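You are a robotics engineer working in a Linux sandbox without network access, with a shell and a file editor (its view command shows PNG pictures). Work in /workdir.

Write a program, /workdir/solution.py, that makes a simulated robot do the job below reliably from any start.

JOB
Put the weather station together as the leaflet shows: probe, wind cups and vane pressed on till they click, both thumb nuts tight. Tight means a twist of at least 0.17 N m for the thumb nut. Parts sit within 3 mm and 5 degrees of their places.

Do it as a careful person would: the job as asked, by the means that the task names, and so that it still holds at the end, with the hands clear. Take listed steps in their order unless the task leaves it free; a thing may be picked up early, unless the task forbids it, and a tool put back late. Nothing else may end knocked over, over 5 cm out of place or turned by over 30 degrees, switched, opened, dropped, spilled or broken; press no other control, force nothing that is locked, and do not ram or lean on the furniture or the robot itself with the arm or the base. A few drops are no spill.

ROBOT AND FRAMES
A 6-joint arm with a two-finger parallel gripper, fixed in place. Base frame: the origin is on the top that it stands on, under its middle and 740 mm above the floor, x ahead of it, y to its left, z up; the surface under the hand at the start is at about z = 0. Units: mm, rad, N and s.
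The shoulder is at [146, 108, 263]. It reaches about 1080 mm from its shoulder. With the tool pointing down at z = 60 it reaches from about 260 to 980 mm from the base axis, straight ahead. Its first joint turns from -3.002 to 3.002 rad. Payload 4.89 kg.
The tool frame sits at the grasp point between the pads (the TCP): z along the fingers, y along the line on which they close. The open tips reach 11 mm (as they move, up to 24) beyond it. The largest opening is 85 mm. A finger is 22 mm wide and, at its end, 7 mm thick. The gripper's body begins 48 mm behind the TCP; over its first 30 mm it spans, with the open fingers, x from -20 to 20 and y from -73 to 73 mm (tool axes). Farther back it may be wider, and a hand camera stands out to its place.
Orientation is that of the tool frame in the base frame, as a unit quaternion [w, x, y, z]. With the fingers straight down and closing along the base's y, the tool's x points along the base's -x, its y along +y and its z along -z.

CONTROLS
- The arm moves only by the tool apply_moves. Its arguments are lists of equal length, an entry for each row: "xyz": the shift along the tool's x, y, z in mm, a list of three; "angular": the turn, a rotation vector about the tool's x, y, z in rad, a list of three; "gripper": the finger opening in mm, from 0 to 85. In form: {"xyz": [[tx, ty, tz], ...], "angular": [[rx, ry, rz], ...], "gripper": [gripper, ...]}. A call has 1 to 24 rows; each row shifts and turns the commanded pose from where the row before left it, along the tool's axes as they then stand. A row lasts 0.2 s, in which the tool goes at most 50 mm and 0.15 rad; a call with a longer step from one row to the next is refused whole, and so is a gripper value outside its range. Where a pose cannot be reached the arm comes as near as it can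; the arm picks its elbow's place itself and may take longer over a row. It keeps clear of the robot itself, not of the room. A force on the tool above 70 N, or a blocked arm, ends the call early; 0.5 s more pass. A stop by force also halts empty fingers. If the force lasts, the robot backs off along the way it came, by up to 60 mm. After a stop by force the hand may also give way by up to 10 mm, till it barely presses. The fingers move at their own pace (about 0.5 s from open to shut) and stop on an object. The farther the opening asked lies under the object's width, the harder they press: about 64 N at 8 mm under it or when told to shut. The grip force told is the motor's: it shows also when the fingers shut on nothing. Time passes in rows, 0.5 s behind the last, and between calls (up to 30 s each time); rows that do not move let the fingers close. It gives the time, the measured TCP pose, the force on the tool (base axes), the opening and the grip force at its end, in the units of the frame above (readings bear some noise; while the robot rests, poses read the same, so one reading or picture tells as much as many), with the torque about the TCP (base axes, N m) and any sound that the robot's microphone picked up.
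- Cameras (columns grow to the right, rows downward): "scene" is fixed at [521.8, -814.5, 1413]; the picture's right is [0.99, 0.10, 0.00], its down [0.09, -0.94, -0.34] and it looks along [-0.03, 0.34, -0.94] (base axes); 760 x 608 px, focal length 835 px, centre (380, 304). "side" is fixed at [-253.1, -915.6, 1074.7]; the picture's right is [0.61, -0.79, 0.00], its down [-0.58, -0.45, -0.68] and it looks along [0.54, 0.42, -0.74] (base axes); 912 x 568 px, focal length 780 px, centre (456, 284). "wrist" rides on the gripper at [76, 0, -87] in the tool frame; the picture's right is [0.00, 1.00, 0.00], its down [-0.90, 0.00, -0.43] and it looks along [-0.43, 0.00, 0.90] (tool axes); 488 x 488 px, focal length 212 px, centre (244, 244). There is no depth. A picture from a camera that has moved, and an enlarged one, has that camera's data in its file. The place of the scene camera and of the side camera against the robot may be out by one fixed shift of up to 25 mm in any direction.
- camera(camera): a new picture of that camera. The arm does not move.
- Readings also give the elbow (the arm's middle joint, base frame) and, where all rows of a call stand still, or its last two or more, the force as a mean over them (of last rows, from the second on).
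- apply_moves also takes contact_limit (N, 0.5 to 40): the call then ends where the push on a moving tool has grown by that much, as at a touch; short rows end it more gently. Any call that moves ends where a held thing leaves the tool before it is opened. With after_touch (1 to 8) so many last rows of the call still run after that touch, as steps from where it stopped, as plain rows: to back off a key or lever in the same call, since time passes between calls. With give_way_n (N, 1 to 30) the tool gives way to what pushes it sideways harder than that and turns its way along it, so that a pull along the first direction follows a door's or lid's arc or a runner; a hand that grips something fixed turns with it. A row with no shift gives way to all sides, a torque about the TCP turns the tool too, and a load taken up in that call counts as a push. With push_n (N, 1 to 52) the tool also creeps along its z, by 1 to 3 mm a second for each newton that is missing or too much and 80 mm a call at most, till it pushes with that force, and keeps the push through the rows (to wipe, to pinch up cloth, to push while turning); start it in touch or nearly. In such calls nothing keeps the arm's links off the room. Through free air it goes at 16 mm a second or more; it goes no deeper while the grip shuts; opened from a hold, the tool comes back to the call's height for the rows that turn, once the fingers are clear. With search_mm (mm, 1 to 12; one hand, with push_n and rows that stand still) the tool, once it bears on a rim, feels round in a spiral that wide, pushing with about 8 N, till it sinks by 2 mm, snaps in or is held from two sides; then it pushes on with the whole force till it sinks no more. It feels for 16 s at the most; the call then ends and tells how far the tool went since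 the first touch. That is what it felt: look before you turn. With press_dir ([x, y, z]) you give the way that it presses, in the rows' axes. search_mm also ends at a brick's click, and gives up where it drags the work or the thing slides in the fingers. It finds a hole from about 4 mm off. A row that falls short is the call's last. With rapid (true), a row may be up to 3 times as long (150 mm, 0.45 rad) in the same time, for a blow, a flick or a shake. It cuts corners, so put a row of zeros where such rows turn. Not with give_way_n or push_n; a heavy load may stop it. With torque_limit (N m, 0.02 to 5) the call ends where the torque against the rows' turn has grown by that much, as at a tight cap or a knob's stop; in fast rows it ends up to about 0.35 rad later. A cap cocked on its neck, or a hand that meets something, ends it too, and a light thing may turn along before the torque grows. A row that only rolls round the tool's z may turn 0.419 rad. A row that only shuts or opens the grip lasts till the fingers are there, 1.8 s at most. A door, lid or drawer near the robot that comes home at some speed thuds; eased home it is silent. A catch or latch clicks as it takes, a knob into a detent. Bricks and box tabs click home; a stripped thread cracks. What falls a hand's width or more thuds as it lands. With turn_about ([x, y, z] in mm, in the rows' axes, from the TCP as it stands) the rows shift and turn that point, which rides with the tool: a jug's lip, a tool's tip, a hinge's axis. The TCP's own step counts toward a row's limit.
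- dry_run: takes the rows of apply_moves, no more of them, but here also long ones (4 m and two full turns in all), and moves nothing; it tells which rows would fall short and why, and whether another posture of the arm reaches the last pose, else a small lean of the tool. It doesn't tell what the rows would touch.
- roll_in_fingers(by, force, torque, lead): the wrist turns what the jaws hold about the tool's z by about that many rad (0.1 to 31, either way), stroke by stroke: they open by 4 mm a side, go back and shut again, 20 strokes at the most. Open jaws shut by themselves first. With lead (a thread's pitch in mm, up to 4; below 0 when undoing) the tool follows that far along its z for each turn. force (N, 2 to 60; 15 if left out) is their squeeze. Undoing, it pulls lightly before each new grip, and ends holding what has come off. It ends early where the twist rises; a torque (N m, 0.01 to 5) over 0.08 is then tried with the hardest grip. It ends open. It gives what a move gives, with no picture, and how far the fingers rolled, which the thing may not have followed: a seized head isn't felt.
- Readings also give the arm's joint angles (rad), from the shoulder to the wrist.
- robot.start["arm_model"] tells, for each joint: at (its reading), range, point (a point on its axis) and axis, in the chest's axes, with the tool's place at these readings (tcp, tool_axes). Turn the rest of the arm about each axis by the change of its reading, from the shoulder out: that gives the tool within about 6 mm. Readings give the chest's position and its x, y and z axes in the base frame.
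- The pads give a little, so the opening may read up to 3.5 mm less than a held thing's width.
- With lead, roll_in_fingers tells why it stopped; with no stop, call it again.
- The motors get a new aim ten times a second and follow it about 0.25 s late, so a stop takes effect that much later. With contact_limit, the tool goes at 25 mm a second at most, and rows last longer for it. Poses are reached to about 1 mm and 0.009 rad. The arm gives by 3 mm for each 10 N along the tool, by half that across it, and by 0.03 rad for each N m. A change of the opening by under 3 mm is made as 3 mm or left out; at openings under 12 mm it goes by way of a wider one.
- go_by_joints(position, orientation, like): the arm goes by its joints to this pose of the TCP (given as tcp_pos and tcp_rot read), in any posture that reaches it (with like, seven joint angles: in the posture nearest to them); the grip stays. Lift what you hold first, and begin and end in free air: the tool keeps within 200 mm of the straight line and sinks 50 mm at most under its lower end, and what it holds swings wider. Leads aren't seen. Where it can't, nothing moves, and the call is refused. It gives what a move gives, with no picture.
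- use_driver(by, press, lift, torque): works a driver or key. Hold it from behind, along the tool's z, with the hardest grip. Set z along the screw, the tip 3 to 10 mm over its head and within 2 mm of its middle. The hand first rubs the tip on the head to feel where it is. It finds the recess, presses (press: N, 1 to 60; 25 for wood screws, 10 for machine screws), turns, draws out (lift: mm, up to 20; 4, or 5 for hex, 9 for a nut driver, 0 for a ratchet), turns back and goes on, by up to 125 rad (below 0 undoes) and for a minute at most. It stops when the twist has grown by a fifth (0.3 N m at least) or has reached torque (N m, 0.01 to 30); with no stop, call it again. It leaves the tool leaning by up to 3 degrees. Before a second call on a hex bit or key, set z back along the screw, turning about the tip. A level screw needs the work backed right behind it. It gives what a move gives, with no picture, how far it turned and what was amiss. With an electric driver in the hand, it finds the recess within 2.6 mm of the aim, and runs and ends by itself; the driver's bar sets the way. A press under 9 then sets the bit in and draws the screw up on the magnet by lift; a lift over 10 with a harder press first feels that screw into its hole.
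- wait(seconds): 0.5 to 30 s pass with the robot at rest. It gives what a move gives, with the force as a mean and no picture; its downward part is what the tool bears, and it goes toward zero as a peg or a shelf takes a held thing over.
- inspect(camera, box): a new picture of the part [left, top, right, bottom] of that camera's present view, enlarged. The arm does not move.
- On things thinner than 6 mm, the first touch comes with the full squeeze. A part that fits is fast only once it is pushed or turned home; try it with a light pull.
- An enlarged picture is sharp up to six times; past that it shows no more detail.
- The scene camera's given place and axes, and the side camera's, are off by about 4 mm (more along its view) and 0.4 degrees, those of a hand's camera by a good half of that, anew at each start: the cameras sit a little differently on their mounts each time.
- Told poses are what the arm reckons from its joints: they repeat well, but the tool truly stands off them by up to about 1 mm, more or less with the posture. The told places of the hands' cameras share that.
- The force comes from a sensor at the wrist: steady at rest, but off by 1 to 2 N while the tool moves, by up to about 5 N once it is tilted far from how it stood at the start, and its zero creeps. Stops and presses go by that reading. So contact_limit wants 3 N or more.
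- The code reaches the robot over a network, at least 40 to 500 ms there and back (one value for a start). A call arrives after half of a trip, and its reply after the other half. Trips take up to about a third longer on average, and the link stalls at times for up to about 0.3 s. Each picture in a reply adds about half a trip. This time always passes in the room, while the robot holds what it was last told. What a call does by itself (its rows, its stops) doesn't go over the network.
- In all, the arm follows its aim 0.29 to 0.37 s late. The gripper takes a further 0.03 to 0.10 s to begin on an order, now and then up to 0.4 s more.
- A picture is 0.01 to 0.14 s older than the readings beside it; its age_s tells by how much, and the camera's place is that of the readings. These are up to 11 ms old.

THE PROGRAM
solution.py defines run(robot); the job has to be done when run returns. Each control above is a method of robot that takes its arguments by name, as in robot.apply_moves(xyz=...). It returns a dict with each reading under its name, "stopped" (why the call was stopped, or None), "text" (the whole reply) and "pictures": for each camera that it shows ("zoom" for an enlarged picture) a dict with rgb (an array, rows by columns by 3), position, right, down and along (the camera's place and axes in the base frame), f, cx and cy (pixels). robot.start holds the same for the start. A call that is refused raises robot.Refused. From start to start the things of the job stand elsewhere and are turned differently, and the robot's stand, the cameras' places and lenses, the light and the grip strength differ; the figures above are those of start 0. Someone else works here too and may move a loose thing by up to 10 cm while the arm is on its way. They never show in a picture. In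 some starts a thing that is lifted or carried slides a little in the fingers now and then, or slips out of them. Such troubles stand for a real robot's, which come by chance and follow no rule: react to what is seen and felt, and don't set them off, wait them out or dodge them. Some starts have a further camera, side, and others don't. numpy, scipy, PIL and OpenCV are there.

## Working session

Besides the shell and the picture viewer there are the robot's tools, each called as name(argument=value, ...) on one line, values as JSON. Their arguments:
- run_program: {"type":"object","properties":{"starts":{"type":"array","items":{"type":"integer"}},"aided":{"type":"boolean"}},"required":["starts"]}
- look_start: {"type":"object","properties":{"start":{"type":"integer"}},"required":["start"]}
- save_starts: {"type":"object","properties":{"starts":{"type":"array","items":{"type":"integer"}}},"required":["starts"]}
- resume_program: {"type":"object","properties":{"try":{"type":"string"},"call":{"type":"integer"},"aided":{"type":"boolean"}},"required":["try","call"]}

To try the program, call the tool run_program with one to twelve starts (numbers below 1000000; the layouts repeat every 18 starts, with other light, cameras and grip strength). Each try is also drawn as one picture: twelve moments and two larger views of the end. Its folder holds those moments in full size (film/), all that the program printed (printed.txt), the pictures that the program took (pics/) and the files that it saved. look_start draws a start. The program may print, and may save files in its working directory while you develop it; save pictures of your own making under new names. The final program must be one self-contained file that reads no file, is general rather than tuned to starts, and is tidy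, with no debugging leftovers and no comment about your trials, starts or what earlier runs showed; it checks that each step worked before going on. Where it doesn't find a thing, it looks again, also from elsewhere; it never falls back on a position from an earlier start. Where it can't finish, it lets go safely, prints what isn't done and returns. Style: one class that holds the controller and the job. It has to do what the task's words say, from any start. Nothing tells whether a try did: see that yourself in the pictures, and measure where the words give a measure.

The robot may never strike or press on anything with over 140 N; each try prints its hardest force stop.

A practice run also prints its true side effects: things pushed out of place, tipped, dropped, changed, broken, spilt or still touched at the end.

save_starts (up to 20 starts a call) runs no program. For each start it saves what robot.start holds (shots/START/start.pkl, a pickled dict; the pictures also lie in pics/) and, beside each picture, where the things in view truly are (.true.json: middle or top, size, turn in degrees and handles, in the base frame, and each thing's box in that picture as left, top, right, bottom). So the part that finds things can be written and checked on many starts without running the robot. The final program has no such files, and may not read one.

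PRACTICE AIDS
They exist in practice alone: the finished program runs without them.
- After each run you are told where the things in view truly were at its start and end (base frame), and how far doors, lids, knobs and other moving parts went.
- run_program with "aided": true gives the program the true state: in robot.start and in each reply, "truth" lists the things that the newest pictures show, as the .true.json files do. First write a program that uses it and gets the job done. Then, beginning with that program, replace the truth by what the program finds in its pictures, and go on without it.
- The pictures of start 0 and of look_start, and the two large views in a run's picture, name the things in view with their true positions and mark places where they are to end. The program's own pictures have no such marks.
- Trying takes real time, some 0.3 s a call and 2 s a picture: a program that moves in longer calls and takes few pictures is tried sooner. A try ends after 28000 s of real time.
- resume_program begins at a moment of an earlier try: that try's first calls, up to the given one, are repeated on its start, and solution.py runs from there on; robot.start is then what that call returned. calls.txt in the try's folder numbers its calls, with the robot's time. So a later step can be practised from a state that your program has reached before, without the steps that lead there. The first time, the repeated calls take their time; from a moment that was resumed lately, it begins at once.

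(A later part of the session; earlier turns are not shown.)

```bash
cd /workdir && cat dev/src/60_ctrl.py
```

```text
# ---------------------------------------------------------------- the controller

APPROACH, SAFE_HEIGHT, WIDE_OPEN, WORK_RADIUS = 45, 400, 85, 780
NUT_TORQUE, THREAD_PITCH, PRESS_FORCE = .26, 1, 52
MOST_LEAN = (.05, .05, .075)
SOCKET_PLAY = np.vstack([COMPASS[::4] * .02, COMPASS[::2] * .05, COMPASS * .085, COMPASS * .12])
PIN_PLAY = np.outer(np.arange(-15, 16) * .07, Z)
FIXED, CONVINCING, CERTAIN = 1e-5, .36, .5
STATION_SHIFT, MOST_SLANT, MOST_ROLL = 42, 1.74, .7
SLIPPED = "it has slipped out of the fingers"


class Assembler:
    """Drives the robot through the job. A step that goes wrong raises RuntimeError and is tried anew."""

    def __init__(self, robot):
        self.robot, self.done = robot, 0
        self.troubles = (RuntimeError, ValueError, robot.Refused)
        self.clicked = self.leaflet_measured = self.sparing_leaflet = self.station_first = False
        self.note(robot.start)
        self.opening = WIDE_OPEN
        self.lenses = {name: make_view(robot.start["pictures"][name]) for name in ("wrist", "scene")}
        self.mount = inverse(self.tool) @ self.lenses["wrist"].told
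        self.fixes = {name: np.eye(4) for name in self.lenses}
        self.station = self.leaflet = self.leaflet_home = self.held = self.overview = self.fallen = None
        self.station_shift = np.zeros(3)
        self.things, self.fitted, self.bearings, self.mishaps, self.leads = [], [], [], [], []

    # ------------------------------------------------------------ moving

    def note(self, reply):
        self.tool = pose(reply["tcp_pos"], Rotation.from_quat(np.roll(reply["tcp_rot"], -1)).as_rotvec())
        self.joints = np.delete(reply["joint angles"], 2)
        self.width, self.force = reply["gripper_width"], np.array(reply["ft_force"])
        self.clicked |= any(sound in str(reply.get("heard")) for sound in ("snap", "click"))
        return reply

    def send(self, *poses, **options):
        """Moves the tool along straight lines through these poses; tells whether a touch ended the move."""
        path = [self.tool]
        for goal in poses:
            start = path[-1]
            count = int(max(apart(start, goal) / 45, norm(turn_of(inverse(start) @ goal)) / .14)) + 1
            path += [between(start, goal, (k + 1) / count) for k in range(count)]
        rows = [inverse(a) @ b for a, b in zip(path, path[1:])]
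        for first in range(0, len(rows), 24):
            batch = rows[first:first + 24]
            reply = self.note(self.robot.apply_moves(
                xyz=[row[:3, 3].round(3).tolist() for row in batch],
                angular=[turn_of(row).round(5).tolist() for row in batch],
                gripper=[float(self.opening)] * len(batch), **options))
            if reply["stopped"]:
                if "contact_limit" in options and "as much as was asked" in reply["stopped"]:
                    return True
                if "left the tool" in reply["stopped"]:
                    raise RuntimeError(SLIPPED)
                self.mishaps.append(path[-1])
                raise RuntimeError("the arm was stopped on its way")
        return False

    def settle(self, goal, tolerance=.35):
        """Corrects the tool's pose until it reads as the goal."""
        for _ in range(5):
            miss = self.tool[:3, 3] - goal[:3, 3]
            if norm(miss * (1, 1, .4)) < tolerance and norm(turn_of(inverse(goal) @ self.tool)) < .008:
                return
            self.send(goal, goal)

    def set_fingers(self, opening):
        if opening != self.opening:
            self.opening = opening
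            self.send(*[self.tool] * 4)

    def held_thing(self):
        return thing_at(self.held.kind, self.tool @ self.held.frame)

    def table(self):
        """The height of the table top as the arm reckons it."""
        return self.station.frame[2, 3] if self.station else 0

    def built(self):
        """The station with what is fitted to it."""
        if not self.station:
            return []
        return [self.station] + [thing_at(each.kind, self.station.frame @ each.frame) for each in self.fitted]

    def railing(self):
        return placed(self.leaflet.frame, RAILING) if self.leaflet else []

    def obstacles(self, without=None):
        loose = [thing for thing in self.things if thing is not without]
        solids = STAND + self.railing() + shape_of(*self.built(), *loose)
        return solids + (grown(shape_of(self.leaflet), 3) if self.leaflet else [])

    def room(self, path, opening, solids, load=None, margins=None):
        """The narrowest gap that the hand, its load and the arm leave at these joint angles."""
        if any(joints is None for joints in path):
            return -99.
        hand = hand_balls(round(opening))
        if load:
            hand = np.vstack([hand, dots(load) + (0, 0, 0, 1)])
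        spheres = np.vstack([np.vstack([moved(links(joints)[-1], hand) + (0, 0, 0, margin),
                                        arm_balls(joints) + (0, 0, 0, margin / 2)])
                             for joints, margin in zip(path, margins or [0] * len(path))])
        heights = spheres[:, 2] - spheres[:, 3] - self.table()
        return min(clearance(spheres, solids), heights[(spheres[:, 3] > 7) | (heights < 0)].min())

    def route(self, goal):
        """Joint angles along a free way to the goal, as low as may be, or None."""
        end, solids, opening = joints_for(goal), self.obstacles(), self.width
        if self.room([end], opening, solids, self.held) < 1:
            return None
        least = min(1, self.room([self.joints], opening, solids, self.held) - 2)
        for berth, stops in product((18, 5), detours(self.tool, goal, self.held)):
            if any(joints is None for joints in stops):
                continue
            path = sweep([self.joints, *stops, end])
            tools = [links(joints)[-1] for joints in path]
            margins = [berth * min(1, apart(tool, tools[0]) / 90, apart(tool, goal) / 90) for tool in tools]
            if self.room(path, opening, solids, self.held, margins) > least:
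                return path
        return None

    def travel(self, goal):
        """Goes to the goal through free air; tells whether there was a way."""
        path = self.route(goal)
        if path is None:
            return False
        model_error = self.tool[:3, 3] - links(self.joints)[-1][:3, 3]
        tools = [pose(model_error * (1 - k / len(path))) @ links(joints)[-1] for k, joints in enumerate(path)]
        if self.leaflet and shoulder_gap([joints[0] for joints in path], shape_of(self.leaflet)) < 0:
            if self.sparing_leaflet:
                return False
            self.leaflet_measured = False
        self.send(*tools[1:], goal)
        if apart(self.tool, goal) > 12:
            self.mishaps.append(goal)
            raise RuntimeError("the arm did not get where it was sent")
        return True

    def wariness(self, tool):
        """A cost for tool poses like those in which something has gone wrong."""
        return sum(2 for bad in self.mishaps if apart(tool, bad) < 70 and norm(turn_of(inverse(bad) @ tool)) < .3)

    def travel_to_any(self, choices, suits=lambda goal: True):
        """Goes to the cheapest of these (pose, cost) choices that suits and can be reached."""
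        ranked = []
        for goal, cost in choices:
            if (joints := joints_for(goal)) is not None:
                way = np.abs(joints - self.joints)[[0, 3, 4, 5]].sum() / 3
                ranked.append((cost + way + strain(joints) + self.wariness(goal), goal))
        goals = (goal for cost, goal in sorted(ranked, key=lambda each: each[0]) if cost < 99 and suits(goal))
        return any(map(self.travel, islice(goals, 30)))

    # ------------------------------------------------------------ looking

    def look(self, camera="wrist", points=None):
        """A new picture, enlarged round these points if any are given, with the robot marked in it."""
        if points is None:
            picture = self.robot.camera(camera=camera)["pictures"][camera]
        else:
            lens = self.lenses[camera]
            pixels = project(lens, points, self.tool @ self.mount @ self.fixes[camera])
            limit = np.array(lens.rgb.shape[1::-1])
            size = int(np.clip(np.ptp(pixels, axis=0).max() + 14, limit.max() / 6 + 1, limit.min()))
            corner = np.clip((pixels.min(0) + pixels.max(0) - size) / 2, 0, limit - size).astype(int)
            picture = self.robot.inspect(camera=camera, box=np.r_[corner, corner + size].tolist())["pictures"]["zoom"]
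        view = make_view(picture, self.fixes[camera])
        view.hiders = placed(self.tool, hand_shape(self.width))
        if camera == "wrist":
            blank_out(view, view.hiders)
        else:
            body = np.vstack([arm_balls(self.joints), moved(self.tool, hand_balls(WIDE_OPEN))])
            blank_out(view, STAND, body + (0, 0, 0, 14 if self.station else 26))
        return view

    def view_from(self, choices, suits=lambda tool: True):
        """Goes to one of these (pose, cost) choices at which the fingers are free to open and to shut."""
        solids, hand = self.obstacles(), np.vstack([hand_balls(opening) for opening in (0, 40, WIDE_OPEN)])
        return self.travel_to_any(choices, lambda tool: suits(tool) and clearance(moved(tool, hand), solids) > 8)

    def look_down_at(self, point, distance, past=(), suits=lambda eye: True):
        """Takes the hand camera to where it sees a point past the stand, the leaflet and these things, if it can."""
        hiders = STAND + shape_of(*past, *([self.leaflet] if self.leaflet else []))

        def unhidden(tool):
            eye = carry(tool, CAMERA[:3, 3])
            return suits(eye) and clearance(balls(point, eye, (3, 30), 80), hiders) > 0

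        return self.view_from(viewpoints(point, distance), unhidden)

    def look_closely(self, thing):
        return self.look("wrist", carry(thing.frame, PARTS[thing.kind].points))

    def measure(self, thing, views, slack, turning=True):
        """Refines where a thing stands, known to `slack` mm; tells whether the views show it there."""
        others = [each for each in self.built() + self.things if apart(each.frame, thing.frame) > .01]
        others = shape_of(*others, *([self.held_thing()] if self.held else []))
        model, pivot, start = PARTS[thing.kind], pose(middle_of(thing)), thing.frame
        spread = (slack, slack, FIXED, FIXED, FIXED)
        if thing.kind == "vane" and lean_of(start) > 1:
            spread = (slack, slack, .15, .04, .04)
        elif askew(start):
            pivot, spread = pose(start[:3, 3]), slack * np.array([.5, .5, FIXED, .025, .025])

        def posed(values):
            frame = nudged(start, pivot, values)
            return grounded(model, frame, lowest(model, start)) if askew(start) else frame

        values, thing.score = fit_edges([altered(view, hiders=view.hiders + others) for view in views], model.shape,
                                        lambda v, seen: (posed(v), seen.frame),
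                                        (*spread, slack / model.radius if turning else FIXED), slack)
        if thing.score > CONVINCING:
            thing.frame = posed(values)
        return thing.score > CONVINCING

    def measure_among(self, thing, views, starts, slack):
        """Measures a thing from these (pose, handicap) starts and keeps the best; tells whether that convinces."""
        results = []
        for start, handicap in starts:
            thing.frame = start
            self.measure(thing, views, slack)
            results.append((thing.score - handicap, thing.score, thing.frame))
        _, thing.score, thing.frame = max(results, key=lambda result: result[0])
        return thing.score > CONVINCING

    def measure_fallen(self, thing):
        """Finds out from two sides how a thing has landed; tells whether that is certain."""
        views, floor = [self.look_closely(thing)], foot_of(thing)[2]
        if self.view_from(each for each in viewpoints(middle_of(thing), 210) if lean_of(each[0]) < PI - .45):
            views.append(self.look_closely(thing))
        for slack in (5, 2):
            self.measure_among(thing, views, landings(thing, floor), slack)
        return thing.score > CERTAIN

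    def find_mouth(self, funnel):
        """Looks into a fallen funnel, whose ends are alike from outside, and corrects which way round it is."""
        top = PARTS["funnel"].top
        others = [each for each in self.built() + self.things if each.kind != "funnel"]

        def evidence(frame):
            mouth, share = carry(frame, Z * top), None
            if self.look_down_at(mouth, 190, others, lambda eye: .55 < unit(eye - mouth) @ frame[:3, 2] < .92):
                share = cone_share(self.look_closely(funnel), frame)
            return .12 if share is None else share

        funnel.frame = max((funnel.frame, funnel.frame @ overturned(top)), key=evidence)

    def update_things(self, view, centre, radius):
        """Replaces what is known of the loose things round a point by what this view shows."""
        blank_out(view, shape_of(*self.built()) + (shape_of(self.leaflet)[:1] if self.leaflet else []))
        kinds = sorted({"holder", *(step.kind for step in STEPS[self.done:])})
        found = [thing for thing in detect(view, kinds, centre, radius, fallen=self.fallen, floor=self.table())
                 if clearance(dots(thing), self.railing()) > 0]
        bare = colour_maps(view)["table"] > 0

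        def superseded(old):
            covered = outline(view, old)
            return (covered.any() and bare[covered].mean() > .6) or any(
                (covered & outline(view, new)).sum() > .25 * covered.sum() > 0 for new in found)

        self.things = [old for old in self.things if old.kind in kinds and not superseded(old)] + found
        return found

    def survey(self):
        """Puts a scene picture together from two with the arm in different places."""
        if self.tool[2, 3] < 150:
            self.travel_to_any((raised(self.tool, height), -height / 100) for height in (100, 200))
        view = self.look("scene")
        if not self.bearings:
            sighted = detect(view, ["station", "plate", "vane", "funnel", "wheel"], SHOULDER * (1, 1, 0), 1050)
            self.bearings = [np.arctan2(*(middle_of(each) - SHOULDER)[1::-1]) for each in sighted if each.score > .55]
            self.bearings = self.bearings or [self.joints[0] + .3]
        asides = []
        for bearing in np.linspace(min(self.bearings), max(self.bearings), 7):
            goal = spin(Z, bearing) @ pose((440, 0, SAFE_HEIGHT)) @ DOWN
            goal[:2, 3] += SHOULDER[:2]
            if (joints := joints_for(goal)) is not None:
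                trial = altered(view, shown=np.ones_like(view.shown))
                blank_out(trial, spheres=arm_balls(joints) + (0, 0, 0, 30))
                asides.append((goal, 400 * np.mean((trial.shown + view.shown) == 0)))
< truncated lines 284-761 >
...(grounded(model, self.held_thing().frame, drop), drop / 2) for drop in (0, 10, 25)]
            if not self.travel_to_any(over(self.parking(step.kind, as_held)), roomy):
                raise RuntimeError(f"there is nowhere to put the {step.kind} down")
        self.send(raised(self.tool, -29), contact_limit=4)
        self.things.append(thing_at(step.kind, grounded(model, self.let_go().frame, self.table())))

    # ------------------------------------------------------------ fitting things

    def plan_fitting(self, step, thing):
        """The best way to take a part and set it on its place, or None; the vane may be turned there later."""
        period, seat = PARTS[step.kind].period, self.station.frame @ step.seat
        turns = np.arange(0, 2 * PI - .01, period if 0 < period < 2 * PI else PI / 6)
        seats = [(seat @ spin(Z, turn), 2 * (period == 2 * PI and turn > 0)) for turn in turns]
        return self.plan(thing, seats, step.rise, step.rest * (step.fastening == "thread"))

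    def check_station(self, step, seat):
        """Measures the station afresh round a place, from where the held thing passes on its way there."""
        hover = self.holding_at(raised(self.station.frame @ seat, step.rise + 25))
        mark = step.seat[:3, 3] + Z * step.rise

        def merit(tool):
            hiders = placed(tool, hand_shape(self.width) + shape_of(self.held)) + shape_of(*self.built()[1:])
            seen = visible_edges(altered(self.lenses["wrist"], frame=tool @ self.mount, hiders=hiders),
                                 PARTS["station"].shape, self.station.frame)
            detour = norm((tool - self.tool)[:2, 3]) + norm((hover - tool)[:2, 3])
            weights = seen.scale * np.exp(-norm(seen.points - mark) / 40 - detour / 80)
            return weights.sum() * unit(seen.eye - mark)[2] ** 4

        vantages = [pose(shift) @ hover for shift in (0 * X, *COMPASS[::2] * 40, *COMPASS[1::2] * 80 + Z * 20)]
        points = mark + np.array(list(product((-50, 50), (-45, 45), (-30, 0))))
        for vantage in islice(filter(self.travel, sorted(vantages, key=merit, reverse=True)), 2):
            if self.measure(self.station, [self.look("wrist", carry(self.station.frame, points))], 2.5, turning=False):
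                return
        raise RuntimeError("the station is not to be seen where it was")

    def set_on(self, step, seat):
        """Lowers the held thing onto its place by touch; where it catches at the entry, tries round about."""
        for attempt, offset in enumerate(((0, 0), (0, 0), (1, 0), (-1, 0), (0, 1), (0, -1), (2, 0), (-2, 0))):
            if attempt < 2:
                self.check_station(step, seat)
            sideways = unit(self.holding_at(self.station.frame @ seat)[:3, 1] * (1, 1, 0))
            frame = pose(.9 * (offset[0] * np.cross(sideways, Z) + offset[1] * sideways)) @ self.station.frame @ seat
            if not self.travel(self.holding_at(raised(frame, step.rise + 15))):
                self.mishaps.append(self.holding_at(frame))
                raise RuntimeError(f"there is no free way to the place of the {step.name}")
            self.measure_held()
            above = self.holding_at(raised(frame, step.rise + 3))
            if not self.send(above, contact_limit=5):
                self.settle(above)
                stop = step.rest - 1.5 if step.fastening == "click" else -4
                self.send(raised(self.tool, stop - step.rise - 3), contact_limit=7)
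            if (inverse(frame) @ self.held_thing().frame)[2, 3] < step.rest + 2:
                return
            self.send(raised(above, 12), contact_limit=15)
        raise RuntimeError(f"the {step.name} would not go on")

    @staticmethod
    def turned_off(step, frame):
        """Whether a part that is to be pressed home points the wrong way in this pose on the station."""
        period = PARTS[step.kind].period
        return step.fastening == "click" and period > 0 and abs(wrap(yaw_of(frame), period)) > .045

    def push_down(self, step, sideways=0 * X):
        """Pushes a part down in small steps, along a line `sideways` off the tool; tells whether it clicked."""
        self.clicked, start, unloaded, ordered = False, self.tool, self.force, 0 * X
        with suppress(RuntimeError):
            while not (self.clicked or ordered[2] < -36 or norm(self.force - unloaded) > PRESS_FORCE
                       or (start - self.tool)[2, 3] > step.rest + 4):
                shift = (sideways * (ordered[2] < -3) + (start - self.tool)[:3, 3]) * (1, 1, 0) - 2 * Z
                ordered = ordered + shift
                self.send(*[pose(shift) @ self.tool] * 2)
            self.send(*[pose(sideways + (self.tool - start)[2, 3] * Z - ordered) @ self.tool] * 2)
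        return self.clicked

    def leave_on(self, step, seat, home=False):
        """Records that a part now rests on the station, or has been pressed home there."""
        part = thing_at(step.kind, raised(seat, 0 if home else step.rest))
        self.fitted.append(altered(part, fast=home or not step.fastening, tries=0))

    def bring(self, step, thing):
        """Takes a part to its place and leaves it there; where it lies awkwardly, only moves it somewhere better."""
        if plan := self.plan_fitting(step, thing):
            seat = inverse(self.station.frame) @ plan.target
            self.pick(thing, plan)
            self.set_on(step, seat)
            self.leave_on(step, seat, home=step.kind == "probe" and self.push_down(step))
            self.let_go()
        elif plan := self.plan(thing, self.resting_places(thing.kind)):
            self.pick(thing, plan)
            self.put_down(step)
        elif not self.make_way(step, thing):
            self.set_free(thing)

    def check_part(self, step):
        """Looks at the part last set on the station and notes how it is turned; forgets it if it is not there."""
        turns = {"probe": SOCKET_PLAY, "wheel": PIN_PLAY, "vane": PIN_PLAY}.get(step.kind, [0 * X])
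        for distance in (190, 230, 170):
            thing = self.built()[-1]
            starts = [(thing.frame @ pose(turn=turn), 0) for turn in turns]
            if self.look_down_at(middle_of(thing), distance) and self.measure_among(
                    thing, [self.look_closely(thing)], starts, 1.2 if step.kind == "probe" else 2):
                record = self.fitted[-1]
                record.frame = record.frame @ spin(Z, yaw_of(inverse(self.station.frame @ record.frame) @ thing.frame))
                return thing
            self.mishaps.append(self.tool)
        self.fitted.pop()
        self.note_fall(thing)
        raise RuntimeError(f"the {thing.kind} is not on the station")

    def hover_over(self, step, height, opening):
        """Takes the upright hand to a part's place, with the tips of these fingers `height` above its seat."""
        goal = self.station.frame @ step.seat @ pose(Z * (height + tip_reach(opening)))
        self.set_fingers(opening)
        if not self.travel_to_any((goal @ spin(Z, turn) @ pose(Z * 25) @ DOWN, 0) for turn in np.arange(12) * PI / 6):
            raise RuntimeError(f"there is no free way to the {step.name}")
        goal = goal @ spin(Z, yaw_of(inverse(goal) @ self.tool @ DOWN)) @ DOWN
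        if self.send(goal, contact_limit=6):
            raise RuntimeError(f"the fingers met something above the {step.name}")
        self.settle(goal)
        return goal

    def feel_top(self, step):
        """Touches a part's top with the shut fingers and tells how far it stands off its seat."""
        margin = step.rest + 6
        above = self.hover_over(step, PARTS[step.kind].top + margin, 0)
        self.send(backed(above, -margin - 4), contact_limit=3)
        return margin - apart(self.tool, above)

    def press_home(self, step, thing):
        """Presses on a part with the shut fingers until it clicks, drawing its top back on the way if it leans."""
        if self.feel_top(step) < -2.5:
            self.fitted.pop()
            self.note_fall(thing)
            raise RuntimeError(f"the {step.name} is not on the station")
        clicked = self.push_down(step, -thing.frame[:3, 2] * (1, 1, 0) * PARTS[step.kind].top)
        self.send(raised(self.tool, 12))
        if not clicked and self.feel_top(step) > step.rest / 2:
            raise RuntimeError(f"the {step.name} did not click")
        self.send(backed(self.tool, 25))

    def tighten(self, step):
        """Runs the nut down its rod until the twist reaches the torque, and feels that it is seated."""
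        opening, height = PARTS["nut"].width + 10, self.fitted[-1].frame[2, 3] - step.seat[2, 3]
        above = self.hover_over(step, 24, opening)
        for _ in range(4):
            goal = backed(above, max(height + 3.5, 5) - 24)
            if self.send(pose(goal[:3, 3] - self.tool[:3, 3]) @ self.tool, contact_limit=6):
                raise RuntimeError(f"the fingers met something at the {step.name}")
            self.settle(pose(goal[:3, 3] - self.tool[:3, 3]) @ self.tool)
            reply = self.note(self.robot.roll_in_fingers(by=31 if height > 3 else 16, force=15, torque=NUT_TORQUE,
                                                         lead=THREAD_PITCH))
            height -= reply["fingers rolled"] / (2 * PI) * THREAD_PITCH
            if reply["stopped"]:
                break
        self.send(backed(self.tool, APPROACH))
        height = self.feel_top(step)
        self.send(backed(self.tool, 25))
        self.fitted[-1].frame = raised(step.seat, max(height, 0))
        if "torque" not in str(reply["stopped"]) or height > 1.5:
            raise RuntimeError(f"the {step.name} did not come tight")

    # ------------------------------------------------------------ the job

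    def relocate_station(self, slid=False):
        """Measures the station anew if it has been slid or does not stand where it stood."""
        if not self.look_down_at(middle_of(self.station), 400):
            raise RuntimeError("there is no free way to the station")
        seen, known = altered(self.station), self.station.frame
        view, posts = self.look(), [X * SPEED_X, X * VANE_X]
        if self.measure(seen, [view], 4) and not slid and norm(carry(seen.frame - known, posts)).max() < 4:
            return
        found = detect(view, ["station"], middle_of(seen), 200, lambda frame: frame[:3, 0] @ known[:3, 0] > .5)
        starts = [seen.frame, *(raised(each.frame, known[2, 3]) for each in found[:1])]
        if not self.measure_among(self.station, [view], [(start, 0) for start in starts], 6):
            self.station.frame = known
        self.calibrate()

    def recover(self, step):
        """Gets the hand clear and empty, and makes sure of where the station is."""
        self.send(*[self.tool] * 3)
        if self.held and self.width < PARTS[self.held.kind].width - 4.5:
            lost, self.held = self.held_thing(), None
            self.note_fall(lost)
            place = inverse(self.station.frame @ step.seat) @ lost.frame
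            if norm(place[:2, 3]) < 4 and len(self.fitted) == self.done:
                self.leave_on(step, step.seat @ spin(Z, yaw_of(place)))
        if not self.held:
            self.set_fingers(min(WIDE_OPEN, self.width + 6))
            self.send(backed(self.tool, 25), contact_limit=20)
        self.send(raised(self.tool, np.clip(190 - self.tool[2, 3], 0, 110)), contact_limit=20)
        self.relocate_station()
        if self.held:
            self.put_down(step)

    def advance(self, step):
        """Does what is next for a step of the leaflet; tells whether the step is now seen to be done."""
        if len(self.fitted) == self.done:
            if not self.leaflet_measured:
                self.check_leaflet()
            self.bring(step, self.find(step.kind))
            return False
        thing, record = self.check_part(step), self.fitted[-1]
        if step.kind == self.fallen == "funnel":
            self.find_mouth(thing)
        if lean_of(thing.frame) > 2 or (self.turned_off(step, record.frame) and not record.fast):
            self.fitted.pop()
            self.things.append(thing)
            self.bring(step, thing)
        elif not record.fast or lean_of(thing.frame) > MOST_LEAN[min(record.tries, 2)]:
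            record.tries += 1
            if step.fastening == "click":
                self.press_home(step, thing)
            else:
                self.tighten(step)
            record.frame, record.fast = raised(record.frame, (step.seat - record.frame)[2, 3]), True
        elif norm(self.station_shift) > STATION_SHIFT + 1 and self.can_slide_station(-self.station_shift):
            self.slide_station(-self.station_shift)
        else:
            return True
        return False

    def fit(self, step):
        """Carries out one step of the leaflet, in as many rounds as it takes."""
        self.mishaps, self.leads, self.station_first, errors, troubled = [], [], False, [], False
        for _ in range(30):
            try:
                if troubled:
                    self.recover(step)
                troubled = False
                if self.advance(step):
                    return
            except self.troubles as error:
                print(f"{step.name}: {error}")
                self.mishaps.append(self.tool)
                errors.append(str(error))
                troubled = True
                if errors.count(str(error)) > 3 and str(error) != SLIPPED:
                    break
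        raise RuntimeError(f"the {step.name} could not be fitted")

    def stand_down(self):
        """Sets down what the fingers hold on whatever is below it, and lifts the hand clear."""
        if self.held:
            self.send(raised(self.tool, -self.tool[2, 3]), contact_limit=4)
            self.let_go()
        self.send(raised(self.tool, max(0, 250 - self.tool[2, 3])), contact_limit=15)

    def put_leaflet_back(self):
        for _ in range(3):
            with suppress(*self.troubles):
                self.sparing_leaflet = False
                self.check_leaflet()
                self.sparing_leaflet = shoulder_gap(self.joints[:1], shape_of(self.leaflet)) > 0
                return self.slide_leaflet(self.leaflet_home)
        print("Not done: the leaflet is not back in its place.")

    def work(self):
        try:
            self.prepare()
            for step in STEPS[self.done:]:
                self.fit(step)
                self.done += 1
            print("The weather station is assembled.")
        except self.troubles as error:
            print(f"Stopped: {error}. Not done: {', '.join(step.name for step in STEPS[self.done:])}.")
        with suppress(*self.troubles):
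            self.stand_down()
        if norm(self.station_shift) > STATION_SHIFT + 1:
            print("Not done: the station is not back in its place.")
        if self.leaflet_home is not None:
            self.put_leaflet_back()


def run(robot):
    Assembler(robot).work()
```

```bash
cd /workdir && sed -n 280,560p dev/src/60_ctrl.py
```

```text
            if (joints := joints_for(goal)) is not None:
                trial = altered(view, shown=np.ones_like(view.shown))
                blank_out(trial, spheres=arm_balls(joints) + (0, 0, 0, 30))
                asides.append((goal, 400 * np.mean((trial.shown + view.shown) == 0)))
        self.travel_to_any(asides)
        second = self.look("scene")
        view.rgb = np.where(second.shown[..., None] > 0, second.rgb, view.rgb)
        view.shown, view.hiders = np.maximum(view.shown, second.shown), []
        view.bare = colour_maps(view)["table"] > 0
        self.overview = view
        return view

    def find_station(self):
        """Finds the station in the scene camera, then measures it with the hand camera."""
        self.station = None
        for _ in range(3):
            view = self.survey()
            for rough in detect(view, ["station"], SHOULDER * (1, 1, 0), 1050)[:2]:
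                self.leaflet = self.leaflet or self.find_leaflet(view, rough)
                if self.look_down_at(middle_of(rough), 400):
                    close = self.look()
                    for station in detect(close, ["station"], middle_of(rough), 130)[:1]:
                        if self.measure(station, [close], 5):
                            self.station = station
                            return rough
        raise RuntimeError("the station is not to be seen")

    @staticmethod
    def find_leaflet(view, station):
        view = altered(view, shown=view.shown.copy())
        blank_out(view, shape_of(station))

        def faces_station(frame):
            away = (frame[:3, 3] - middle_of(station))[:2]
            return norm(away) > 140 and unit(away) @ frame[:2, 1] > .7

        best = None
        for leaflet in detect(view, ["leaflet"], middle_of(station), 540, faces_station):
            start = leaflet.frame
            values, share = fit_edges([view], PARTS["leaflet"].shape,
                                      lambda v, seen: (nudged(start, start, v), seen.frame),
                                      (15, 15, 1, 1e-3, 1e-3, .1), 16)
            if not best or leaflet.score + share > best.score:
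                best = thing_at("leaflet", nudged(start, start, values) if share > .3 else start, leaflet.score + share)
        return best

    def check_leaflet(self):
        """Measures the leaflet with the hand camera, since the arm passes closely over it; tells whether it could."""
        known, seen, self.leaflet_measured = self.leaflet, None, True
        if known and self.look_down_at(carry(known.frame, (0, -70, 190)), 400):
            view = self.look()
            along = known.frame[:3, 0]
            found = detect(view, ["leaflet"], middle_of(known), 150, lambda frame: frame[:3, 0] @ along > .8)
            seen = next((each for each in found + [known] if self.measure(each, [view], 12)), None)
        self.leaflet, self.leaflet_measured = seen or known, True
        return seen is not None

    def slide_leaflet(self, goal):
        """Takes the leaflet by its upper edge and slides it to a place."""
        if self.leaflet_home is None:
            self.leaflet_home = self.leaflet.frame[:3, 3]
        edge = self.leaflet.frame @ BOARD @ pose((0, 156, -1.5))
        self.slide(self.leaflet, [edge @ pose(X * along, X * PI / 2) @ spin(Y, lean) @ spin(Z, turn)
                                  for along, lean, turn in product((0, 60), (0, .4, -.4), (0, PI))],
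                   44, (goal - self.leaflet.frame[:3, 3]) * (1, 1, 0))
        if not self.check_leaflet() or norm((goal - self.leaflet.frame[:3, 3])[:2]) > 15:
            raise RuntimeError("the leaflet did not go where it was slid")

    def clear_shoulder(self):
        """Slides the leaflet aside, for the time being, if the shoulder's housing would sweep it off."""
        def gap(shift):
            return shoulder_gap(np.arange(-2, 1.2, .04), placed(pose(shift), shape_of(self.leaflet)))

        view = self.look("scene")
        for rough in detect(view, ["station"], SHOULDER * (1, 1, 0), 1050)[:1]:
            self.leaflet = self.find_leaflet(view, rough)
        self.sparing_leaflet = True
        with suppress(*self.troubles):
            if self.leaflet and gap(0 * X) < 15 and self.check_leaflet() and gap(0 * X) < -4:
                far = next((far for far in range(15, 120, 5) if gap(aside(self.leaflet) * far) > 12), 120)
                self.slide_leaflet(self.leaflet.frame[:3, 3] + aside(self.leaflet) * far)
        self.sparing_leaflet = False
        self.leaflet = self.leaflet if self.leaflet_measured else None

    def calibrate(self):
        """Measures the station, and the hand camera's true place on the gripper, in views from all sides."""
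        views, start = [], self.station.frame
        first = yaw_of(self.tool @ DOWN) + self.joints[5]
        for x, turn, lean in ((40, 2.4, 0), (40, 1.6, .6), (SPEED_X + 20, .8, 0), (40, .8, 0), (40, 0, .6),
                              (VANE_X - 20, -.8, 0), (40, -.8, 0), (40, -1.6, .6), (40, -2.4, 0)):
            points = carry(start, list(product((x - 75, x + 75), (-45, 45), (50, ROD_TOP))))
            facing = spin(Z, first + turn) @ spin(Y, -lean) @ DOWN
            if any(self.travel(facing_point(facing, points.mean(0), distance)) for distance in (215, 260)):
                views.append(self.look("wrist", points))
                views[-1].hiders += shape_of(*self.built()[1:])
        if len(views) < 3:
            raise RuntimeError("the hand cannot get round the station")
        values, share = fit_edges(views, PARTS["station"].shape,
                                  lambda v, seen: (nudged(start, start, v), seen.told @ pose(v[6:9], v[9:])),
                                  (4, 4, 2, FIXED, FIXED, .02, 2.5, 2.5, 4, .005, .005, .005), 6)
        if share < CONVINCING:
            raise RuntimeError("the views of the station do not agree")
        self.station.frame, self.fixes["wrist"] = nudged(start, start, values), pose(values[6:9], values[9:])

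    def register_overview(self, rough):
        """Corrects the scene camera's place so that it shows the station where it truly is."""
        view = self.overview
        start = pose((middle_of(self.station) - middle_of(rough)) * (1, 1, 0)) @ view.frame
        values, share = fit_edges([view], PARTS["station"].shape, lambda v, seen: (self.station.frame, pose(v) @ start),
                                  (4, 4, 12), 6)
        view.frame = pose(values) @ start if share > .3 else start
        self.fixes["scene"] = inverse(view.told) @ view.frame

    def take_stock(self):
        """Measures the station and the cameras, and notes the loose things; tells whether it could."""
        try:
            rough = self.find_station()
            self.calibrate()
        except self.troubles as error:
            print(f"station: {error}")
            return False
        self.register_overview(rough)
        if not self.leaflet_measured:
            self.leaflet = self.find_leaflet(self.overview, self.station)
        self.update_things(self.overview, middle_of(self.station), WORK_RADIUS)
        return True

    def prepare(self):
        self.send(raised(self.tool, max(0, SAFE_HEIGHT - self.tool[2, 3])))
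        self.clear_shoulder()
        if not any(self.take_stock() for _ in range(3)):
            raise RuntimeError("the station could not be measured")

    def sight(self, kind, point):
        """Looks round a point on the table or on the station; returns the nearest loose thing of this kind, if any."""
        aloft = point[2] > ALOFT
        if not self.look_down_at(point + Z * 8, 270, self.built() if point[2] < BEAM_TOP / 2 else []):
            return None
        self.set_fingers(WIDE_OPEN)
        view = self.look()
        if aloft:
            self.things = [thing for thing in self.things if foot_of(thing)[2] < ALOFT]
            found = detect(view, [kind], point, 75, fallen=kind, floor=point[2])
            found = [self.perched(thing, view) for thing in found]
        else:
            found = [thing for thing in self.update_things(view, point, 190) if thing.kind == kind]
        for thing in sorted(filter(None, found), key=lambda thing: norm(middle_of(thing) - point)):
            if aloft or kind == self.fallen:
                if self.measure_fallen(thing):
                    self.things += [thing] if aloft else []
                    return thing
            else:
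                views = [self.look_closely(thing)]
                if any(self.measure(thing, views, slack) for slack in (3, 6)):
                    return thing
        return None

    def stack_top(self):
        return max([DECK] + [part.frame[2, 3] + (PLATE_HEIGHT + PARTS[part.kind].top) / 2
                             for part in self.fitted if part.kind in ("plate", "lid")])

    def perches(self):
        """Points on the station round which a falling thing may come to lie."""
        on_beam, on_foot = [(x, 0, BEAM_TOP) for x in (-60, 45, 150)], [(0, y, FOOT_TOP) for y in (-44, 44)]
        return list(carry(self.station.frame, [(0, 0, self.stack_top()), *on_beam, *on_foot]))

    def perched(self, thing, view):
        """The thing moved along the line of sight onto the level of the station that bears it loosely, if any."""
        eye, middle, foot = view.frame[:3, 3], middle_of(thing), foot_of(thing)
        for level in sorted((self.stack_top(), POST_TOP + PIN_REST, RING_TOP, BEAM_TOP, FOOT_TOP), reverse=True):
            shift = (eye - middle) * (self.table() + level - foot[2]) / (eye - middle)[2]
            beneath = np.array([[*(foot + shift - 2 * Z), PARTS[thing.kind].radius / 4]])
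            if clearance(beneath, shape_of(*self.built())) < 0:
                loose = all(norm(middle + shift - middle_of(part)) > 8 for part in self.built()[1:])
                return altered(thing, frame=pose(shift) @ thing.frame) if loose else None
        return None

    def note_fall(self, thing):
        """Notes that a thing has fallen from this pose, and where to look for it first."""
        point, self.fallen = middle_of(thing), thing.kind
        perches = [perch for perch in self.perches()
                   if norm((perch - point)[:2]) < 110 and BEAM_TOP / 2 < perch[2] < point[2]]
        self.leads = [*perches, point * (1, 1, 0)]

    def bare_table(self, point, radius):
        """What share of a ring round a point the scene camera has shown as bare table."""
        pixels = project(self.overview, point + COMPASS * radius).astype(int)
        pixels = pixels[in_picture(self.overview, pixels)]
        return self.overview.bare[pixels[:, 1], pixels[:, 0]].sum() / len(COMPASS)

    def places_for(self, kind):
        """The points round which to look for a loose thing: where it fell, where it was seen, then everywhere."""
        while self.leads:
            yield self.leads.pop(0)
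        for again in (False, True):
            if again:
                self.update_things(self.survey(), middle_of(self.station), WORK_RADIUS)
            guesses = [thing for thing in self.things if thing.kind == kind]
            yield from map(foot_of, sorted(guesses, key=lambda thing: remoteness(middle_of(thing)) / 10 - thing.score))
        yield from carry(self.station.frame, [X * (SPEED_X - 16), X * (VANE_X + 16)])
        yield from self.perches()
        round_about = carry(self.station.frame, list(product((40, -200, 280, -440, 520), (-130, 130), [0])))
        yield from (spot for spot in round_about if self.bare_table(spot, 90) > .3)

    def find(self, kind):
        """A loose thing of this kind, measured closely."""
        for point in self.places_for(kind):
            if thing := self.sight(kind, point):
                if kind == self.fallen == "funnel":
                    self.find_mouth(thing)
                return thing
        raise RuntimeError(f"no loose {kind} is to be seen")

    # ------------------------------------------------------------ taking things

    def plan(self, thing, targets, rise=0, short=0):
        """The best way to take a thing and bring it to one of these (pose, cost) targets.

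        It comes straight down from `rise` above the target and is let go `short` above it.
        """
        width, solids = PARTS[thing.kind].width, self.obstacles(without=thing)
        beside = solids + shape_of(thing)

        @by_pose
        def unease(tool):
            return strain(joints_for(tool)) + self.wariness(tool)

        @by_pose
        def taking(tool):
            path = [joints_for(backed(tool, distance)) for distance in (0, 15, 30, APPROACH)]
            return min((crowding(self.room(path, width + spare, beside)) + cost + strain(path[-1]), width + spare)
                       for spare, cost in ((18, 0), (10, .3)))

        @by_pose
        def setting(tool):
            path = [joints_for(backed(raised(tool, short), distance)) for distance in (20, APPROACH)]
            path += [joints_for(raised(tool, height)) for height in np.arange(short, rise + 55, 10)]
            return crowding(min(self.room(path, width + spare, solids) for spare in (0, 10))) + strain(path[-1])

        frames, costs, options = np.array([frame for frame, _ in targets]), np.array([cost for _, cost in targets]), []
        floor = foot_of(thing)[2] + 1 if foot_of(thing)[2] > ALOFT else self.table()
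        for tool, pick_cost in grasps(thing, floor, firm=rise > 0) if targets else ():
            ends = frames @ inverse(thing.frame) @ tool
            slants = np.arccos(np.clip(-ends[:, 2, 2], -1, 1))
            totals = costs + pick_cost + unease(tool) + 3 * slants ** 2 + .5 * (ends[:, 2, 0] > .3)
            level = np.abs(ends[:, 2, 1]) < (1 if rise else MOST_ROLL)
            possible = np.flatnonzero((slants < MOST_SLANT) & level & (totals < 50))
            options += [(totals[k], tool, ends[k], frames[k]) for k in possible]
        best, least = None, 50
        for cost, tool, end, target in sorted(options, key=lambda option: option[0]):
            if cost > least - .1:
                break
            if (cost := cost + taking(tool)[0]) < least and (cost := cost + unease(end)) < least:
                if (cost := cost + setting(end)) < least:
                    best = SimpleNamespace(grasp=inverse(thing.frame) @ tool, opening=taking(tool)[1], target=target)
                    least = cost
        return best

    def pick(self, thing, plan):
        """Takes the thing as planned, lifts it a little and measures how it sits in the fingers."""
        model = PARTS[thing.kind]
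        self.set_fingers(plan.opening)
        if not self.travel(backed(thing.frame @ plan.grasp, APPROACH)):
            self.mishaps.append(thing.frame @ plan.grasp)
            raise RuntimeError(f"there is no free way to the {thing.kind}")
        if not self.measure(thing, [self.look_closely(thing)], 1.5):
            raise RuntimeError(f"the {thing.kind} is no longer where it was")
        goal = thing.frame @ plan.grasp
        self.send(backed(goal, 22))
        self.send(backed(goal, 4), contact_limit=6)
        if apart(self.tool, goal) < 7:
            self.settle(backed(goal, 3), .5)
            self.send(goal, contact_limit=6)
        if apart(self.tool, goal) > 2.5:
            self.send(backed(goal, APPROACH))
            raise RuntimeError(f"the fingers met something on their way to the {thing.kind}")
        self.set_fingers(model.width - 7)
        if not -4 < self.width - model.width < 2:
            self.set_fingers(plan.opening)
            self.send(backed(goal, APPROACH))
            raise RuntimeError(f"the fingers did not close on the {thing.kind}")
```

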